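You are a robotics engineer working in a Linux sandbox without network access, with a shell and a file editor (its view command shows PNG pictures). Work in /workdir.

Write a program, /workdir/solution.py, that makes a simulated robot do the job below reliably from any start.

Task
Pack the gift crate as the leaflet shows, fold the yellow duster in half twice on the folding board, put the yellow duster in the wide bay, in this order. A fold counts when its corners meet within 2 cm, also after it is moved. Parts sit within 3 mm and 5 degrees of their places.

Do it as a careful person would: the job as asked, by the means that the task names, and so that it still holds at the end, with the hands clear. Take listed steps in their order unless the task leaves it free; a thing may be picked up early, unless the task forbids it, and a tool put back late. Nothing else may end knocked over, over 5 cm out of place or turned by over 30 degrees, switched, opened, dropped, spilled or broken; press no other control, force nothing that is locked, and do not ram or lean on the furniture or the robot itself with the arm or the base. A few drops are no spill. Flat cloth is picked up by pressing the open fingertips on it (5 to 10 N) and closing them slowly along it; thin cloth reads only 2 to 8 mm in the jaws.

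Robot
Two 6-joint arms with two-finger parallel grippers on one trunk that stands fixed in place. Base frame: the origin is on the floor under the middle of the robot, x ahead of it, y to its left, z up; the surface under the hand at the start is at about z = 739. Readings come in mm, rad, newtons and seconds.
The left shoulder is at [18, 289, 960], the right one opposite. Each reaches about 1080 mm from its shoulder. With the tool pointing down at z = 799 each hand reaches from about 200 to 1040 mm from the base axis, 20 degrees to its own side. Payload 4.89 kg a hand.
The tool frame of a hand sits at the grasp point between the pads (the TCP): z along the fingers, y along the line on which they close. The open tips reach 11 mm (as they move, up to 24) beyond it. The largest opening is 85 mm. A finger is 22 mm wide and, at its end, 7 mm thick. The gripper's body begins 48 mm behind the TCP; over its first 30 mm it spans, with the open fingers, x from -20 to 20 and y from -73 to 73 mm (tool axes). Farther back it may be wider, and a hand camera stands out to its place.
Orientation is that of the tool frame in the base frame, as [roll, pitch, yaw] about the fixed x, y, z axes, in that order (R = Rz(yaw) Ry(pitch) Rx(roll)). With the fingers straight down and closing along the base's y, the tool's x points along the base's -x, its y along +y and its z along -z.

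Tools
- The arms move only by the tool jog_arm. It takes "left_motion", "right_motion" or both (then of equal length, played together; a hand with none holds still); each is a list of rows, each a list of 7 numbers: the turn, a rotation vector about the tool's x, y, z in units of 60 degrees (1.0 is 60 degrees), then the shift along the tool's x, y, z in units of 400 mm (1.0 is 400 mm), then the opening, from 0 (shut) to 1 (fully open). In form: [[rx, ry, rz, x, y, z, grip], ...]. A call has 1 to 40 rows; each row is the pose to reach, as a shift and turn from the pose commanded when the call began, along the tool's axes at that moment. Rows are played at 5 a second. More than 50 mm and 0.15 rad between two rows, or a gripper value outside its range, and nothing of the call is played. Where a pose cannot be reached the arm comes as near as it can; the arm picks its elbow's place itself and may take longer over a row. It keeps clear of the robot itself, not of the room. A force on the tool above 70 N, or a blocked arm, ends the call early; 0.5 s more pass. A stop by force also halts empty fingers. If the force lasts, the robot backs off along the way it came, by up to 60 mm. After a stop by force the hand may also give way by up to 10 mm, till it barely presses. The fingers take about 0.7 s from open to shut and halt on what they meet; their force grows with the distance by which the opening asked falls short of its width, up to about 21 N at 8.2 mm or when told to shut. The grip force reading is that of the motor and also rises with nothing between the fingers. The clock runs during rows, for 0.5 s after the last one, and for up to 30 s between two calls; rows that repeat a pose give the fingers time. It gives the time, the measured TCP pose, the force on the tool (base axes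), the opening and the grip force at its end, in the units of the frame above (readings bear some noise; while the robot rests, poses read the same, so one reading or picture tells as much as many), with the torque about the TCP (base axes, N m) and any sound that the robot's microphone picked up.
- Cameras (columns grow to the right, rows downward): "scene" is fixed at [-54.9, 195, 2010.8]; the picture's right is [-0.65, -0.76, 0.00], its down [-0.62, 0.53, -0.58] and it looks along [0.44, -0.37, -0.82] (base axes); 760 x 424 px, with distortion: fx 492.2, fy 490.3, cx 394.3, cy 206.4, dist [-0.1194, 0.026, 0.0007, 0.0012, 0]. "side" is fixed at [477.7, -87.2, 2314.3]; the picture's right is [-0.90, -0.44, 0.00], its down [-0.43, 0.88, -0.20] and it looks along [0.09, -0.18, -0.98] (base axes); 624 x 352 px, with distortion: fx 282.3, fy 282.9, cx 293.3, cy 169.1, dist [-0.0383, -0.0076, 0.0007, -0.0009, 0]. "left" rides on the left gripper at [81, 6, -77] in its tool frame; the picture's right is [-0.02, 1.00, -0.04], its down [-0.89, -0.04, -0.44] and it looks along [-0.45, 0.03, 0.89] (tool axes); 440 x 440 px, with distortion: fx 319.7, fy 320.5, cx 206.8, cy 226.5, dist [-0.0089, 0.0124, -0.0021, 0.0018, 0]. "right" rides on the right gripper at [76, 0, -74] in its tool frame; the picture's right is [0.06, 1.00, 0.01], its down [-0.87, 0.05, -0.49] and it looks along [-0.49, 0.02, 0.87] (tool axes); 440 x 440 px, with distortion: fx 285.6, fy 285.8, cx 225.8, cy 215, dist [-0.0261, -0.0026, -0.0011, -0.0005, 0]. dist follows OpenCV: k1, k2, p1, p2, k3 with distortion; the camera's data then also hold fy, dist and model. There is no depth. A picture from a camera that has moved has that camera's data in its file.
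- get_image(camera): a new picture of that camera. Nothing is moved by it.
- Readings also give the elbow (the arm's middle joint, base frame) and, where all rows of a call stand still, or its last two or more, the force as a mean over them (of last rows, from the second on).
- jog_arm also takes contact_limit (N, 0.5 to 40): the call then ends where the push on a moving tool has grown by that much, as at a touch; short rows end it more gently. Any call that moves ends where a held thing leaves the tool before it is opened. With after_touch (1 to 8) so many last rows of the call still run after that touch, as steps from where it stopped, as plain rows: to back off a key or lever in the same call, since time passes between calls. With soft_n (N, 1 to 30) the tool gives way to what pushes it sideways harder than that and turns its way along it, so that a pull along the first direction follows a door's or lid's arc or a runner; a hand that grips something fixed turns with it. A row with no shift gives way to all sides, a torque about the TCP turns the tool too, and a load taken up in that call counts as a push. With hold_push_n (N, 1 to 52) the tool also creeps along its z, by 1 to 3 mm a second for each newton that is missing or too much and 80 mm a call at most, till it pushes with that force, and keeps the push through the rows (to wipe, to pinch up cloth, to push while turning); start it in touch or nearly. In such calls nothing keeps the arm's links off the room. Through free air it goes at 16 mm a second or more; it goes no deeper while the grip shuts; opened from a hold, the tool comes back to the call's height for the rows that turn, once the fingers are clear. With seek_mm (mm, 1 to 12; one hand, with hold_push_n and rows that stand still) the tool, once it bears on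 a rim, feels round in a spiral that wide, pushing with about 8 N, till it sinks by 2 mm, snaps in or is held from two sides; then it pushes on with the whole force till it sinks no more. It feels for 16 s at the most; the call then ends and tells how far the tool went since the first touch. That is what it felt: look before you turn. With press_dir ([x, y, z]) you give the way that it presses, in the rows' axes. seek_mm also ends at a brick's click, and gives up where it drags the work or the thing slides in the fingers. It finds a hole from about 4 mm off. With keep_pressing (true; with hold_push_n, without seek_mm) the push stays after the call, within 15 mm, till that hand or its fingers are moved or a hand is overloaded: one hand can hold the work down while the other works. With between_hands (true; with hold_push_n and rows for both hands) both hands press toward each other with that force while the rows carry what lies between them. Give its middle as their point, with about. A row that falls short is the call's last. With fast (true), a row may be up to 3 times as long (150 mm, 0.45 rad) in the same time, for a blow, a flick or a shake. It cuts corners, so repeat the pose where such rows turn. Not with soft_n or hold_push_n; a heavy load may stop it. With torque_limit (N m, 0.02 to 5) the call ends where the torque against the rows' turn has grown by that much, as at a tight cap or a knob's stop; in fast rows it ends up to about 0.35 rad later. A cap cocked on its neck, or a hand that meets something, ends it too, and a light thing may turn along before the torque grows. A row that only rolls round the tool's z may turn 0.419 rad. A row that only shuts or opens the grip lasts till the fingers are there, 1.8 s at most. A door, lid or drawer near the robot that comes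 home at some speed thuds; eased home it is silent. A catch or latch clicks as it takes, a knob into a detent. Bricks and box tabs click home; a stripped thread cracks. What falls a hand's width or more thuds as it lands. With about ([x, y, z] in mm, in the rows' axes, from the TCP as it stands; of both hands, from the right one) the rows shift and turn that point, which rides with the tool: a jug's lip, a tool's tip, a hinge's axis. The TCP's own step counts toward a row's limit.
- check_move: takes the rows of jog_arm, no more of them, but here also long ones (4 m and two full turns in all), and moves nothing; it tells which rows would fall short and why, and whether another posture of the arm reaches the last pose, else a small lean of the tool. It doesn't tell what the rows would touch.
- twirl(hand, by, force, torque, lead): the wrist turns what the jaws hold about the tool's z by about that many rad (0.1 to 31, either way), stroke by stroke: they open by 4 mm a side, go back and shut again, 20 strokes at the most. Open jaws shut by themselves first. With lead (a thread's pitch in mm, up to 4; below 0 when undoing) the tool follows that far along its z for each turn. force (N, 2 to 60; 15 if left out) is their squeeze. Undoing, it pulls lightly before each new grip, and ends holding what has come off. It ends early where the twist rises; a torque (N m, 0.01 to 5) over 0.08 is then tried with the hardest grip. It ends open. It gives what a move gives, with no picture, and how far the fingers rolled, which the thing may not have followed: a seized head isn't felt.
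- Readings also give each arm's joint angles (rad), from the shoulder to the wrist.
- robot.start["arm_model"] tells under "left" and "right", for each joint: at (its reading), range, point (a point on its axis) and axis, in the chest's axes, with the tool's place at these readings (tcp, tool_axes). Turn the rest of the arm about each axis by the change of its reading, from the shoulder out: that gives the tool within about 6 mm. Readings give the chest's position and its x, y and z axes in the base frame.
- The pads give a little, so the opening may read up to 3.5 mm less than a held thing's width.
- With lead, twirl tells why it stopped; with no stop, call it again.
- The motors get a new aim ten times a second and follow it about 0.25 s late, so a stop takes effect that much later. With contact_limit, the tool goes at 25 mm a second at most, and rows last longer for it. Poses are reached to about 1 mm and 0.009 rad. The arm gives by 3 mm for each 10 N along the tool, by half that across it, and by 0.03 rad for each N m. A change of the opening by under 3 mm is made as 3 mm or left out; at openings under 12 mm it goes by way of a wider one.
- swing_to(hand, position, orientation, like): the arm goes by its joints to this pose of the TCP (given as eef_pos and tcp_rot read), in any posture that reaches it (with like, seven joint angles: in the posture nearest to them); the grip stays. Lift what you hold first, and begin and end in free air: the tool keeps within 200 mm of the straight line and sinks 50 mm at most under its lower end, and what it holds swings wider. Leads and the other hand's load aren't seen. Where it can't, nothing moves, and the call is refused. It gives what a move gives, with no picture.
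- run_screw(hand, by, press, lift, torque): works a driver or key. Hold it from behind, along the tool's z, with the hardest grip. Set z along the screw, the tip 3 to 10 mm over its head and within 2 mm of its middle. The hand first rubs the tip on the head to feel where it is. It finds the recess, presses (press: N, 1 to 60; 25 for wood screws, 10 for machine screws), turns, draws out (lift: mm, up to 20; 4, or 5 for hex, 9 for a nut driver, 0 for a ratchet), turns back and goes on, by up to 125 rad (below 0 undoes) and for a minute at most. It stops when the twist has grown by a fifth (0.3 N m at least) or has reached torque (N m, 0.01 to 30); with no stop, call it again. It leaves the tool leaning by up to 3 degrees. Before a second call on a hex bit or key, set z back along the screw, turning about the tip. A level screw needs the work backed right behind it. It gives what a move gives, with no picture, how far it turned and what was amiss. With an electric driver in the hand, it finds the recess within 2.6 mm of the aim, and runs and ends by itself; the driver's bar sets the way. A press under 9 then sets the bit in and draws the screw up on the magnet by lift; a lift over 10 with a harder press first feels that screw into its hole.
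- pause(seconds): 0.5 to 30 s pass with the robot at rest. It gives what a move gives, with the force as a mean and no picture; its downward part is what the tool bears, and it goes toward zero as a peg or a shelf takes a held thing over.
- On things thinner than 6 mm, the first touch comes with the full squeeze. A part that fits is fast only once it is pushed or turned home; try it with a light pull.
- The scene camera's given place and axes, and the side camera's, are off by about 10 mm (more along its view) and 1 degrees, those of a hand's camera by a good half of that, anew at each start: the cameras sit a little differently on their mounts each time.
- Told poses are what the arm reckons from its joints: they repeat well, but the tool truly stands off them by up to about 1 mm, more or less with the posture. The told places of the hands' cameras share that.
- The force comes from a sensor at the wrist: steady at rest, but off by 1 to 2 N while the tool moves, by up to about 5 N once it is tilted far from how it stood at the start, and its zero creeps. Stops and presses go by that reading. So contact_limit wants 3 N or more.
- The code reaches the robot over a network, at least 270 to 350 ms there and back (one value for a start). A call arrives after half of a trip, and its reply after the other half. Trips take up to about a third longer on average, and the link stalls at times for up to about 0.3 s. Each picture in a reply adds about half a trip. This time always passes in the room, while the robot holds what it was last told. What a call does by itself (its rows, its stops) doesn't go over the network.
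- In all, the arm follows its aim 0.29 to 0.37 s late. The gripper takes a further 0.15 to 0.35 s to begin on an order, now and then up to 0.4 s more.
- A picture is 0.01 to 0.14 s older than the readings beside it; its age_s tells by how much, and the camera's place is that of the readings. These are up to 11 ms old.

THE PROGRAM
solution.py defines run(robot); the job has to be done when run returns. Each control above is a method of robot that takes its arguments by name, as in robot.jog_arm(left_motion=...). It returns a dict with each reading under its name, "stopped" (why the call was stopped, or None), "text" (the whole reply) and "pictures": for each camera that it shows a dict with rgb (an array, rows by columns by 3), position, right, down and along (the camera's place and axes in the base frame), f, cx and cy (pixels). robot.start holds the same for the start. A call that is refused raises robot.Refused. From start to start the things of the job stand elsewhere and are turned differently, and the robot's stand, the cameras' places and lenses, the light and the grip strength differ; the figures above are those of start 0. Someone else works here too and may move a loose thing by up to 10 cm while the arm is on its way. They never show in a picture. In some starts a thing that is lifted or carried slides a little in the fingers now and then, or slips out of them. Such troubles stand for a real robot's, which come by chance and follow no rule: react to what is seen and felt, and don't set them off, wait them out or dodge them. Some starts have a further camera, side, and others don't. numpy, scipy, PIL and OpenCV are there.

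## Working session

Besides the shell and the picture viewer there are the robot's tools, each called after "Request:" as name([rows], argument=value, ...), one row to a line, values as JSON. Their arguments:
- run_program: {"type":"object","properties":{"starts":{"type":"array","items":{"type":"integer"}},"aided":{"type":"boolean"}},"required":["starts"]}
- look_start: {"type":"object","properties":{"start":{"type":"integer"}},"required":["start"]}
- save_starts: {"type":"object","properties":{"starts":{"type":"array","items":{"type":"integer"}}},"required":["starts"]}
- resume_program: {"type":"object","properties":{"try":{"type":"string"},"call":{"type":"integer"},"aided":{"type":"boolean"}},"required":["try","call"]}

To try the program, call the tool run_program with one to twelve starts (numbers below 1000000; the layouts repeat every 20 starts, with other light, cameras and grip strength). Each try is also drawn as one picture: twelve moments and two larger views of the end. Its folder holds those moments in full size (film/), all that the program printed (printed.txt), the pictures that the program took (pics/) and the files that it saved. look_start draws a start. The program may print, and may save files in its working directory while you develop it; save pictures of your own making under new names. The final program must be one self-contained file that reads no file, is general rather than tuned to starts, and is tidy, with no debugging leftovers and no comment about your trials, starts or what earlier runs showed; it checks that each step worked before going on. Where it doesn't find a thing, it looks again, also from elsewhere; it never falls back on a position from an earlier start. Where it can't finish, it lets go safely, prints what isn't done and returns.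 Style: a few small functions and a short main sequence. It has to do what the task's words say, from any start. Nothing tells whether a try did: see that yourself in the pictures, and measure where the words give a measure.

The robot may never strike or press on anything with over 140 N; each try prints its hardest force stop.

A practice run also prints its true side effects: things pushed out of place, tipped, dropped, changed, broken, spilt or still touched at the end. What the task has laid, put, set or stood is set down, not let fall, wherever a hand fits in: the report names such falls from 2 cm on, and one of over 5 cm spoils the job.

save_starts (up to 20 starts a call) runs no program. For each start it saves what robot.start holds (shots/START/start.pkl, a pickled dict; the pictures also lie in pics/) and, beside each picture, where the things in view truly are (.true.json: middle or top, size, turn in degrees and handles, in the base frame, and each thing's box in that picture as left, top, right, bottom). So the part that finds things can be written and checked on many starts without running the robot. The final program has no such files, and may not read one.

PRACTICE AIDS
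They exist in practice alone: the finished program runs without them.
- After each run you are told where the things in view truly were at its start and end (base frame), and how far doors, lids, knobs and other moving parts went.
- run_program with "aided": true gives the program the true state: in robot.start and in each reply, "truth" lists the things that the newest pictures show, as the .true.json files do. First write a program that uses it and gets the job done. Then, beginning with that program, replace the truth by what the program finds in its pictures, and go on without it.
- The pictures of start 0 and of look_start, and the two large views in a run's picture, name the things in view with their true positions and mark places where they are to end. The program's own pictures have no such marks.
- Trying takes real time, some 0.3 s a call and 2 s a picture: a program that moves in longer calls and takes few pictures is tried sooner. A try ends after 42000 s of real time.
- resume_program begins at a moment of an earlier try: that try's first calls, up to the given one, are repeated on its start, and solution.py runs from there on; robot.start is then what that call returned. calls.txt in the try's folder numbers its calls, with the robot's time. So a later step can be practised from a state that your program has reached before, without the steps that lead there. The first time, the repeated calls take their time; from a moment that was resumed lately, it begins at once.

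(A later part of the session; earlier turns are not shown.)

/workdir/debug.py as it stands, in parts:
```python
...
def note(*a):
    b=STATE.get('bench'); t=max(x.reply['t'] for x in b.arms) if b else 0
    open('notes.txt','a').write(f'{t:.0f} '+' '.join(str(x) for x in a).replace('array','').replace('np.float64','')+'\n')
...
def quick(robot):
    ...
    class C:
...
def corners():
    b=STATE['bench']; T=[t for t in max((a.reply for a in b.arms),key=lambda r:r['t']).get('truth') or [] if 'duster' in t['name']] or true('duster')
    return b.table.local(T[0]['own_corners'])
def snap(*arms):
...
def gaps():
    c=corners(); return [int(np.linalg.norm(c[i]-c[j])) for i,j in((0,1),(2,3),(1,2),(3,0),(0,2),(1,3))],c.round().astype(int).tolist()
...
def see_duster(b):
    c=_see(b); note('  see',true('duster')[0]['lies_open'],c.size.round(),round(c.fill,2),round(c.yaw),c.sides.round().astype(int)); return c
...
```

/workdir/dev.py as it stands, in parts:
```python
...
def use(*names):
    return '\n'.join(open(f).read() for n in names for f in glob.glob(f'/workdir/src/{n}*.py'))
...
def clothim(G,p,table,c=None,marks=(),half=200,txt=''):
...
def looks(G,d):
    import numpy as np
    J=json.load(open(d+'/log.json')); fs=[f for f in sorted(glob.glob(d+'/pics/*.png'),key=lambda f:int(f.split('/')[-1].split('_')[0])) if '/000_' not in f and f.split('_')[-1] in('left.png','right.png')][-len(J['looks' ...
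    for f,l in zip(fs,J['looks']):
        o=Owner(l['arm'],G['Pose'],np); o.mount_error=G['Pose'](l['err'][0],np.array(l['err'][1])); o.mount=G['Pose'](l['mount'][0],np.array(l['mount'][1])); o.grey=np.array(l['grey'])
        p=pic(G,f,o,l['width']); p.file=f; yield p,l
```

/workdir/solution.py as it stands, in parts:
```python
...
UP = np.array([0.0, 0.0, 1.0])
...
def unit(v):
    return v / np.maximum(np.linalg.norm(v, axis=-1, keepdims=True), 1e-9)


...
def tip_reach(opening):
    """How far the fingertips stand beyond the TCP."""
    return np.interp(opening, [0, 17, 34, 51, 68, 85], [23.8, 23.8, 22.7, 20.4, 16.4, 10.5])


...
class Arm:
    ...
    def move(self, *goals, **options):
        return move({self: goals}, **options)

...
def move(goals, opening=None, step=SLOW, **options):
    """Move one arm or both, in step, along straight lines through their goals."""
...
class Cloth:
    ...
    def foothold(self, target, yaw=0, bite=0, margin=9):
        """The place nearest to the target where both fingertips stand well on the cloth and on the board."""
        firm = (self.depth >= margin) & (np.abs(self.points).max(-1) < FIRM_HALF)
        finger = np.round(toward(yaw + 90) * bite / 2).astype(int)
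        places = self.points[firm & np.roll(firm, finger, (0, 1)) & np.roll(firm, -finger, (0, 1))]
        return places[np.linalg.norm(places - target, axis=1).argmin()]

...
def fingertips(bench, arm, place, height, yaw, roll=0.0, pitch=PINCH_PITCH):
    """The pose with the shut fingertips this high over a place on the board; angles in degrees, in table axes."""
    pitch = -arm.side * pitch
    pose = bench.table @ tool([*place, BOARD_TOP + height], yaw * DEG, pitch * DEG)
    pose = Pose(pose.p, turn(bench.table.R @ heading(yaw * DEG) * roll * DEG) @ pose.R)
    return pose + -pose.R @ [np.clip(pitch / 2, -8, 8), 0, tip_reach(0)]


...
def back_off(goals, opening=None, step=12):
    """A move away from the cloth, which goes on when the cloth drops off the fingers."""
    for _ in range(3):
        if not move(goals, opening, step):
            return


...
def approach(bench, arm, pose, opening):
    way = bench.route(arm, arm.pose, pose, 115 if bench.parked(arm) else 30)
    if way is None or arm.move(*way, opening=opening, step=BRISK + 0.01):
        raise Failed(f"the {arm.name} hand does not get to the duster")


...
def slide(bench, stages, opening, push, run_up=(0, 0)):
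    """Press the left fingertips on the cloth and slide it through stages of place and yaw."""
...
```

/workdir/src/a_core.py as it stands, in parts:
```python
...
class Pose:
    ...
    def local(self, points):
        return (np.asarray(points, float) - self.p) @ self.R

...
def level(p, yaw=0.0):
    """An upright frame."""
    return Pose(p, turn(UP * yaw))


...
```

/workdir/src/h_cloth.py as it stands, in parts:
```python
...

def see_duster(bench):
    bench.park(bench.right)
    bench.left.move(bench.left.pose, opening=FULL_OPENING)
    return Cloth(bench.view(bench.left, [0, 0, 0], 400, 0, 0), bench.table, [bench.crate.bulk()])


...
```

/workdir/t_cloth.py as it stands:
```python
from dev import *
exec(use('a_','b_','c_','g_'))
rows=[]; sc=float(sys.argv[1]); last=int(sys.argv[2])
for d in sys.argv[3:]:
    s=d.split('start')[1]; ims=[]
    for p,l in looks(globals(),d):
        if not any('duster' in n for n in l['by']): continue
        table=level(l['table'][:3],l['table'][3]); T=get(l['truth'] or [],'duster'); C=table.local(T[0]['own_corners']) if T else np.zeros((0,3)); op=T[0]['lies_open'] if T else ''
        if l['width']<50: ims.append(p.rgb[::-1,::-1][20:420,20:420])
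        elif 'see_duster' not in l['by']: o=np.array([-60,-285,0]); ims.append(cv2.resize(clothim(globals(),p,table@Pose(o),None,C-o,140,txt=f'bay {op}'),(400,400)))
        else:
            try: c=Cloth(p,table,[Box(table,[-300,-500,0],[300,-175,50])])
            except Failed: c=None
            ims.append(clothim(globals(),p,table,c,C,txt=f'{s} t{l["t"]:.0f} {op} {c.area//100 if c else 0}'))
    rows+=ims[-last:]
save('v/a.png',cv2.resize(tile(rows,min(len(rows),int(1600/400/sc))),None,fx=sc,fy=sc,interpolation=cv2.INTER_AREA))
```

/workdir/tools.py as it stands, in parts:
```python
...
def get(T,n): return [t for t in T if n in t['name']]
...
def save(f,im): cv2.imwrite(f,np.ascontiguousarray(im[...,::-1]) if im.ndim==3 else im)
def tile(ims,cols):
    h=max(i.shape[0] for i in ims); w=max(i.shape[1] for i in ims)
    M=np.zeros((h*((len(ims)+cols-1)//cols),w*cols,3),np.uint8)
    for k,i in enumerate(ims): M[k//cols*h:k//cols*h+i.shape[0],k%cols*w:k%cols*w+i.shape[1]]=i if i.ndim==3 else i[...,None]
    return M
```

View /workdir/v/a.png

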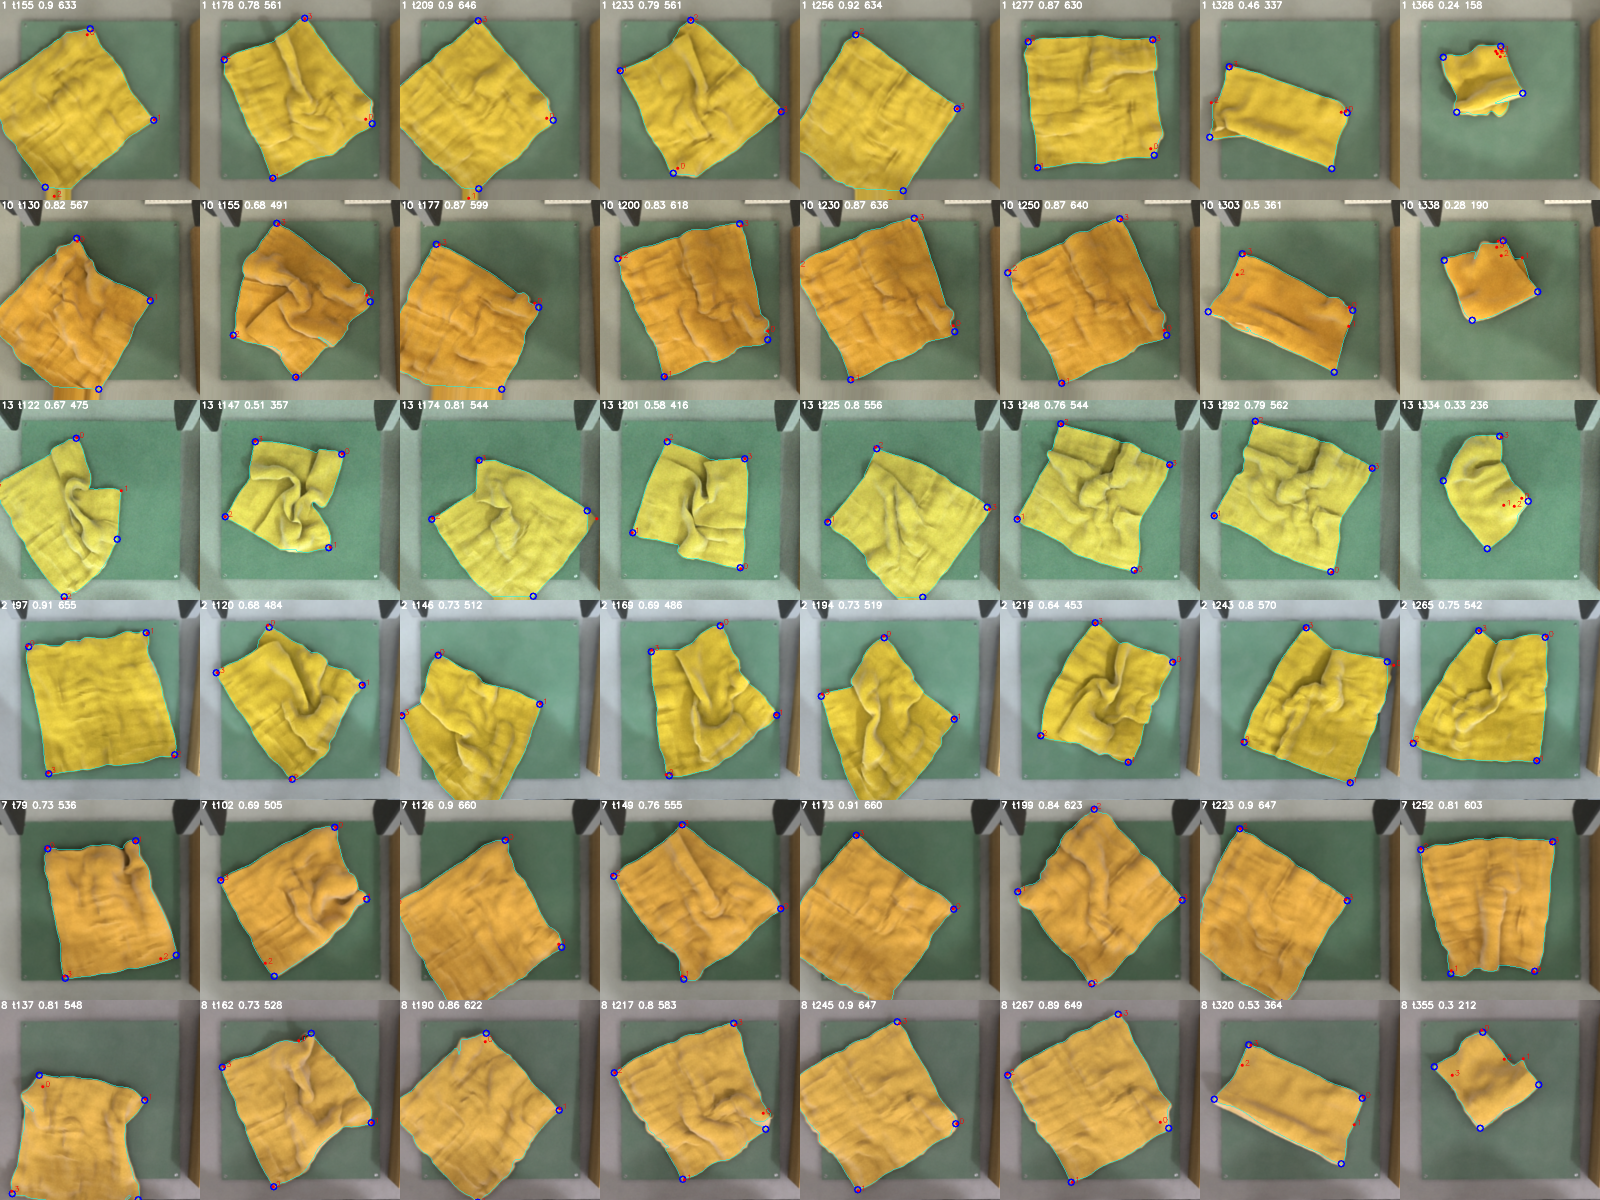

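```bash
cd /workdir
cat > t_x.py <<'E'
from dev import *
exec(use('a_','b_','c_','g_'))
ims=[]
for d in sys.argv[1:]:
    p,l=next((p,l) for p,l in looks(globals(),d) if 'see_duster' in l['by'])
    table=level(l['table'][:3],l['table'][3]); T=get(l['truth'],'duster')[0]; C=table.local(T['own_corners'])
    im=clothim(globals(),p,table,None,C,txt=''); im=cv2.resize(im[50:350,60:340],None,fx=1.15,fy=1.15,interpolation=cv2.INTER_CUBIC); cv2.putText(im,d.split('start')[1]+' '+str(C[:,2].round().astype(int)),(3,335),0,.6,(0,0,0),2); ims.append(im)
save('v/a.png',tile(ims,5))
E
python3 t_x.py runs/028_* runs/015_start{6,9}
```

```text
(no output)
```

View /workdir/v/a.png

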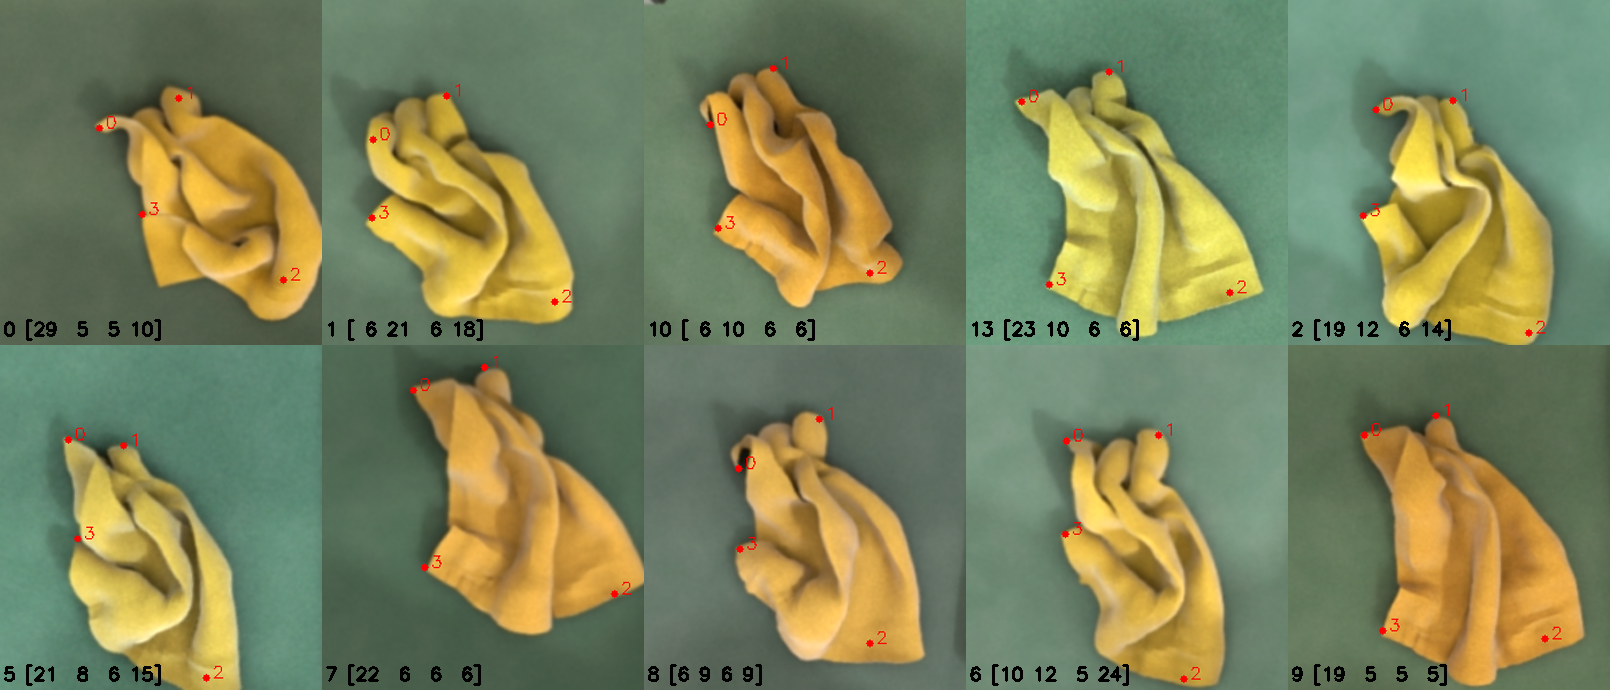

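```bash
cd /workdir && cat > ex13.py <<'E'

def soft_turn(b,c,angle,goal,h,op):
    L=b.left; y0=-angle/2
    P=lambda p,hh,y:fingertips(b,L,p,hh-(tip_reach(0)-tip_reach(op)),y,0,0)
    m=c.points[c.mask].mean(0)
    approach(b,L,P(m,70,y0),op); L.move(P(m,h,y0),step=10); note('soft',L.force)
    back_off({L:[P(goal,h,y0+angle)]}); back_off({L:[L.pose+70*UP]},step=20)
    c=see_duster(b); note('turned',*gaps()[1:]); return c
@guarded
def run(robot):
    b=quick(robot); L,R=b.arms; s=STATE['s']
    c=see_duster(b); note('heap',*gaps()[1:])
    c=soft_turn(b,c,-170,[-50,10],(13,9)[s%2],70)
    C=corners()[:,:2]; p=c.foothold(C[3],margin=14); c=slide(b,[(p,0),([25,-125],0)],0,6)
    C=corners()[:,:2]; p=c.foothold(C[2]+22*unit(C[3]-C[2]),margin=14); c=slide(b,[(p,0),([25,65],0)],0,6)
    C=corners()[:,:2]; p=c.foothold(C[3]+120*unit(C[2]-C[3]),0,85,margin=16); x=(-147,-115)[s>9]
    c=slide(b,[(p,0),([x,5],0),([x,5],0),([110,5],0)],78,12)
E
cat src/*.py debug.py ex13.py > solution.py
```

```text
(no output)
```

Request:
run_program(starts=[1,8,10,13], aided=true)

```text
start 1: the program ran to its end; ended at 86 s after 43 calls; force stops 0; side effects: none; picture: runs/036_start1/film.png
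truly, at the start (base frame, mm): long pale divider middle [660.0, -335.0, 758.0], turned 84.0 degrees; short dark divider middle [696.0, -339.0, 758.0], turned -96.0 degrees; long pale divider middle [802.0, -350.0, 758.0], turned -96.0 degrees; short dark divider middle [732.0, -340.0, 758.0], turned -96.0 degrees; name board middle [765.0, -360.0, 758.0], turned 85.0 degrees; feed bottle middle [448.0, -367.0, 778.0], turned 140.0 degrees; twine spool middle [586.0, -232.0, 765.0], turned 16.0 degrees; oil bottle middle [496.0, -266.0, 778.0], turned -174.0 degrees; seedling pot middle [570.0, -386.0, 765.0], turned 165.0 degrees; wax jar middle [691.0, -457.0, 764.0], turned -82.0 degrees; seedling pot middle [563.0, -304.0, 765.0], turned -123.0 degrees; yellow duster middle [664.0, 200.0, 754.0], its own corners [[719.0, 267.0, 738.0], [750.0, 199.0, 753.0], [563.0, 125.0, 738.0], [652.0, 275.0, 750.0]], 32% lying open; folding board top [681.0, 175.0, 737.0], turned -96.0 degrees; wide bay top [586.0, -89.0, 738.0], turned -96.0 degrees; gift crate middle [646.0, -96.0, 757.0], turned -96.0 degrees
truly, at the end (base frame, mm): long pale divider middle [660.0, -335.0, 758.0], turned 84.0 degrees; short dark divider middle [696.0, -339.0, 758.0], turned -96.0 degrees; long pale divider middle [802.0, -350.0, 758.0], turned -96.0 degrees; short dark divider middle [732.0, -340.0, 758.0], turned -96.0 degrees; name board middle [765.0, -360.0, 758.0], turned 85.0 degrees; feed bottle middle [448.0, -367.0, 778.0], turned 140.0 degrees; twine spool middle [586.0, -232.0, 765.0], turned 16.0 degrees; oil bottle middle [496.0, -266.0, 778.0], turned -174.0 degrees; seedling pot middle [570.0, -386.0, 765.0], turned 165.0 degrees; wax jar middle [691.0, -457.0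, 764.0], turned -82.0 degrees; seedling pot middle [563.0, -304.0, 765.0], turned -123.0 degrees; yellow duster middle [704.0, 157.0, 748.0], its own corners [[586.0, 67.0, 738.0], [576.0, 220.0, 738.0], [814.0, 280.0, 747.0], [803.0, 45.0, 738.0]], 66% lying open; folding board top [681.0, 175.0, 737.0], turned -96.0 degrees; wide bay top [586.0, -89.0, 738.0], turned -96.0 degrees; gift crate middle [646.0, -96.0, 757.0], turned -96.0 degrees

start 8: the program ran to its end; ended at 91 s after 43 calls; force stops 0; side effects: none; picture: runs/036_start8/film.png
truly, at the start (base frame, mm): long pale divider middle [783.0, 16.0, 769.0], turned -76.0 degrees; short dark divider middle [711.0, -3.0, 769.0], turned -76.0 degrees; long pale divider middle [820.0, 25.0, 769.0], turned -76.0 degrees; short dark divider middle [747.0, 6.0, 769.0], turned -76.0 degrees; name board middle [674.0, -12.0, 769.0], turned -76.0 degrees; feed bottle middle [479.0, 30.0, 790.0], turned -63.0 degrees; twine spool middle [576.0, -156.0, 777.0], turned -134.0 degrees; oil bottle middle [480.0, -63.0, 790.0], turned 17.0 degrees; seedling pot middle [633.0, -113.0, 777.0], turned -63.0 degrees; wax jar middle [512.0, -151.0, 776.0], turned -174.0 degrees; seedling pot middle [601.0, -30.0, 777.0], turned -157.0 degrees; yellow duster middle [514.0, 462.0, 762.0], its own corners [[547.0, 541.0, 748.0], [606.0, 484.0, 751.0], [427.0, 394.0, 748.0], [480.0, 523.0, 751.0]], 34% lying open; folding board top [520.0, 475.0, 747.0], turned -76.0 degrees; wide bay top [526.0, 195.0, 748.0], turned -82.0 degrees; gift crate middle [589.0, 204.0, 768.0], turned -82.0 degrees
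truly, at the end (base frame, mm): long pale divider middle [783.0, 16.0, 769.0], turned -76.0 degrees; short dark divider middle [711.0, -3.0, 769.0], turned -76.0 degrees; long pale divider middle [820.0, 25.0, 769.0], turned -76.0 degrees; short dark divider middle [747.0, 6.0, 769.0], turned -76.0 degrees; name board middle [674.0, -12.0, 769.0], turned -76.0 degrees; feed bottle middle [479.0, 30.0, 790.0], turned -63.0 degrees; twine spool middle [576.0, -156.0, 777.0], turned -134.0 degrees; oil bottle middle [480.0, -63.0, 790.0], turned 17.0 degrees; seedling pot middle [633.0, -113.0, 777.0], turned -63.0 degrees; wax jar middle [512.0, -151.0, 776.0], turned -174.0 degrees; seedling pot middle [601.0, -30.0, 777.0], turned -157.0 degrees; yellow duster middle [538.0, 448.0, 758.0], its own corners [[475.0, 314.0, 748.0], [390.0, 441.0, 748.0], [605.0, 542.0, 748.0], [698.0, 417.0, 749.0]], 69% lying open; folding board top [520.0, 475.0, 747.0], turned -76.0 degrees; wide bay top [526.0, 195.0, 748.0], turned -82.0 degrees; gift crate middle [589.0, 204.0, 768.0], turned -82.0 degrees

start 10: the program ran to its end; ended at 92 s after 43 calls; force stops 0; side effects: none; picture: runs/036_start10/film.png
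truly, at the start (base frame, mm): long pale divider middle [532.0, -216.0, 764.0], turned 81.0 degrees; short dark divider middle [568.0, -222.0, 764.0], turned -99.0 degrees; long pale divider middle [677.0, -239.0, 764.0], turned -99.0 degrees; short dark divider middle [604.0, -227.0, 764.0], turned -99.0 degrees; name board middle [643.0, -220.0, 764.0], turned 79.0 degrees; feed bottle middle [402.0, -130.0, 785.0], turned -2.0 degrees; twine spool middle [503.0, -115.0, 772.0], turned 140.0 degrees; oil bottle middle [508.0, -338.0, 785.0], turned -96.0 degrees; seedling pot middle [574.0, -341.0, 771.0], turned 100.0 degrees; wax jar middle [459.0, -165.0, 771.0], turned 77.0 degrees; seedling pot middle [367.0, -243.0, 771.0], turned 83.0 degrees; yellow duster middle [582.0, 302.0, 760.0], its own corners [[636.0, 367.0, 743.0], [676.0, 305.0, 747.0], [487.0, 250.0, 743.0], [546.0, 374.0, 743.0]], 30% lying open; wide bay top [458.0, 22.0, 743.0], turned -97.0 degrees; wooden pot middle [695.0, -550.0, 1207.0], turned -97.0 degrees; gift crate middle [520.0, 14.0, 763.0], turned -97.0 degrees; leaflet middle [822.0, -36.0, 862.0], turned -98.0 degrees
truly, at the end (base frame, mm): long pale divider middle [532.0, -216.0, 764.0], turned 81.0 degrees; short dark divider middle [568.0, -222.0, 764.0], turned -99.0 degrees; long pale divider middle [677.0, -239.0, 764.0], turned -99.0 degrees; short dark divider middle [604.0, -227.0, 764.0], turned -99.0 degrees; name board middle [643.0, -220.0, 764.0], turned 79.0 degrees; feed bottle middle [402.0, -130.0, 785.0], turned -2.0 degrees; twine spool middle [503.0, -115.0, 772.0], turned 140.0 degrees; oil bottle middle [508.0, -338.0, 785.0], turned -96.0 degrees; seedling pot middle [574.0, -341.0, 771.0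], turned 100.0 degrees; wax jar middle [459.0, -165.0, 771.0], turned 77.0 degrees; seedling pot middle [367.0, -243.0, 771.0], turned 83.0 degrees; yellow duster middle [646.0, 234.0, 754.0], its own corners [[636.0, 115.0, 743.0], [531.0, 161.0, 746.0], [683.0, 357.0, 744.0], [778.0, 272.0, 744.0]], 55% lying open; folding board top [582.0, 292.0, 742.0], turned -99.0 degrees; wide bay top [458.0, 22.0, 743.0], turned -97.0 degrees; wooden pot middle [695.0, -550.0, 1207.0], turned -97.0 degrees; gift crate middle [520.0, 14.0, 763.0], turned -97.0 degrees

start 13: the program ran to its end; ended at 92 s after 45 calls; force stops 0; side effects: none; picture: runs/036_start13/film.png
truly, at the start (base frame, mm): long pale divider middle [829.0, 63.0, 772.0], turned -77.0 degrees; short dark divider middle [761.0, 48.0, 772.0], turned -77.0 degrees; long pale divider middle [727.0, 40.0, 772.0], turned 103.0 degrees; short dark divider middle [795.0, 56.0, 772.0], turned -77.0 degrees; name board middle [863.0, 71.0, 772.0], turned 103.0 degrees; feed bottle middle [584.0, -3.0, 792.0], turned 75.0 degrees; twine spool middle [658.0, -40.0, 780.0], turned 153.0 degrees; oil bottle middle [597.0, -100.0, 792.0], turned 27.0 degrees; seedling pot middle [533.0, -33.0, 779.0], turned -76.0 degrees; wax jar middle [559.0, 80.0, 779.0], turned -110.0 degrees; seedling pot middle [660.0, 96.0, 779.0], turned 20.0 degrees; yellow duster middle [571.0, 527.0, 769.0], its own corners [[622.0, 634.0, 770.0], [665.0, 566.0, 757.0], [501.0, 420.0, 753.0], [473.0, 575.0, 753.0]], 37% lying open; wide bay top [562.0, 227.0, 753.0], turned -79.0 degrees; gift crate middle [621.0, 238.0, 771.0], turned -79.0 degrees
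truly, at the end (base frame, mm): long pale divider middle [829.0, 63.0, 772.0], turned -77.0 degrees; short dark divider middle [761.0, 48.0, 772.0], turned -77.0 degrees; long pale divider middle [727.0, 40.0, 772.0], turned 103.0 degrees; short dark divider middle [795.0, 56.0, 772.0], turned -77.0 degrees; name board middle [863.0, 71.0, 772.0], turned 103.0 degrees; feed bottle middle [584.0, -3.0, 792.0], turned 75.0 degrees; twine spool middle [658.0, -40.0, 780.0], turned 153.0 degrees; oil bottle middle [597.0, -100.0, 792.0], turned 27.0 degrees; seedling pot middle [533.0, -33.0, 779.0], turned -76.0 degrees; wax jar middle [559.0, 80.0, 779.0], turned -110.0 degrees; seedling pot middle [660.0, 96.0, 779.0], turned 20.0 degrees; yellow duster middle [634.0, 493.0, 761.0], its own corners [[531.0, 414.0, 764.0], [552.0, 417.0, 753.0], [685.0, 642.0, 753.0], [763.0, 440.0, 753.0]], 51% lying open; folding board top [583.0, 531.0, 752.0], turned -77.0 degrees; wide bay top [562.0, 227.0, 753.0], turned -79.0 degrees; gift crate middle [621.0, 238.0, 771.0], turned -79.0 degrees
```

```bash
cd /workdir && for d in runs/036*; do echo $d; grep "CRASH\|!!\|soft" $d/notes.txt | cut -c1-190; grep slid $d/notes.txt | tail -2; done; python3 t_cloth.py 0.7 5 runs/036*
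```

```text
runs/036_start1
13 soft [ 0.8 -0.5  1. ]
80 !! left stopped in row 2 (left hand): the held thing left the tool; the commanded pose is now the measured one [ 0.7 -0.2 -3.5] back_off slide
79   slid [-5.  2. 10.] [[-83, -117, 6], [-109, 34, 6], [120, 118, 14], [135, -113, 6]]
80 !! left stopped in row 2 (left hand): the held thing left the tool; the commanded pose is now the measured one [ 0.7 -0.2 -3.5] back_off slide
runs/036_start10
14 soft [0.2 0.6 0.2]
86 !! left stopped in row 2 (left hand): the held thing left the tool; the commanded pose is now the measured one [-0.2 -0.2 -2.8] back_off slide
85   slid [-1.  1.  7.] [[81, -165, 6], [-30, -137, 11], [90, 80, 7], [188, 21, 10]]
86 !! left stopped in row 2 (left hand): the held thing left the tool; the commanded pose is now the measured one [-0.2 -0.2 -2.8] back_off slide
runs/036_start13
13 soft [-0.1  0.6 -0.1]
87 !! left stopped in row 2 (left hand): the held thing left the tool; the commanded pose is now the measured one [ 0.4  0.5 -2.7] back_off slide
86   slid [-3. -1.  8.] [[-77, -103, 18], [-56, -103, 6], [124, 85, 6], [156, -130, 6]]
87 !! left stopped in row 2 (left hand): the held thing left the tool; the commanded pose is now the measured one [ 0.4  0.5 -2.7] back_off slide
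runs/036_start8
14 soft [0.2 0.7 1.2]
85 !! left stopped in row 2 (left hand): the held thing left the tool; the commanded pose is now the measured one [ 1.3  1.  -2.7] back_off slide
84   slid [-8.  1. 13.] [[-84, -145, 6], [-136, -2, 6], [97, 44, 6], [160, -99, 6]]
85 !! left stopped in row 2 (left hand): the held thing left the tool; the commanded pose is now the measured one [ 1.3  1.  -2.7] back_off slide
```

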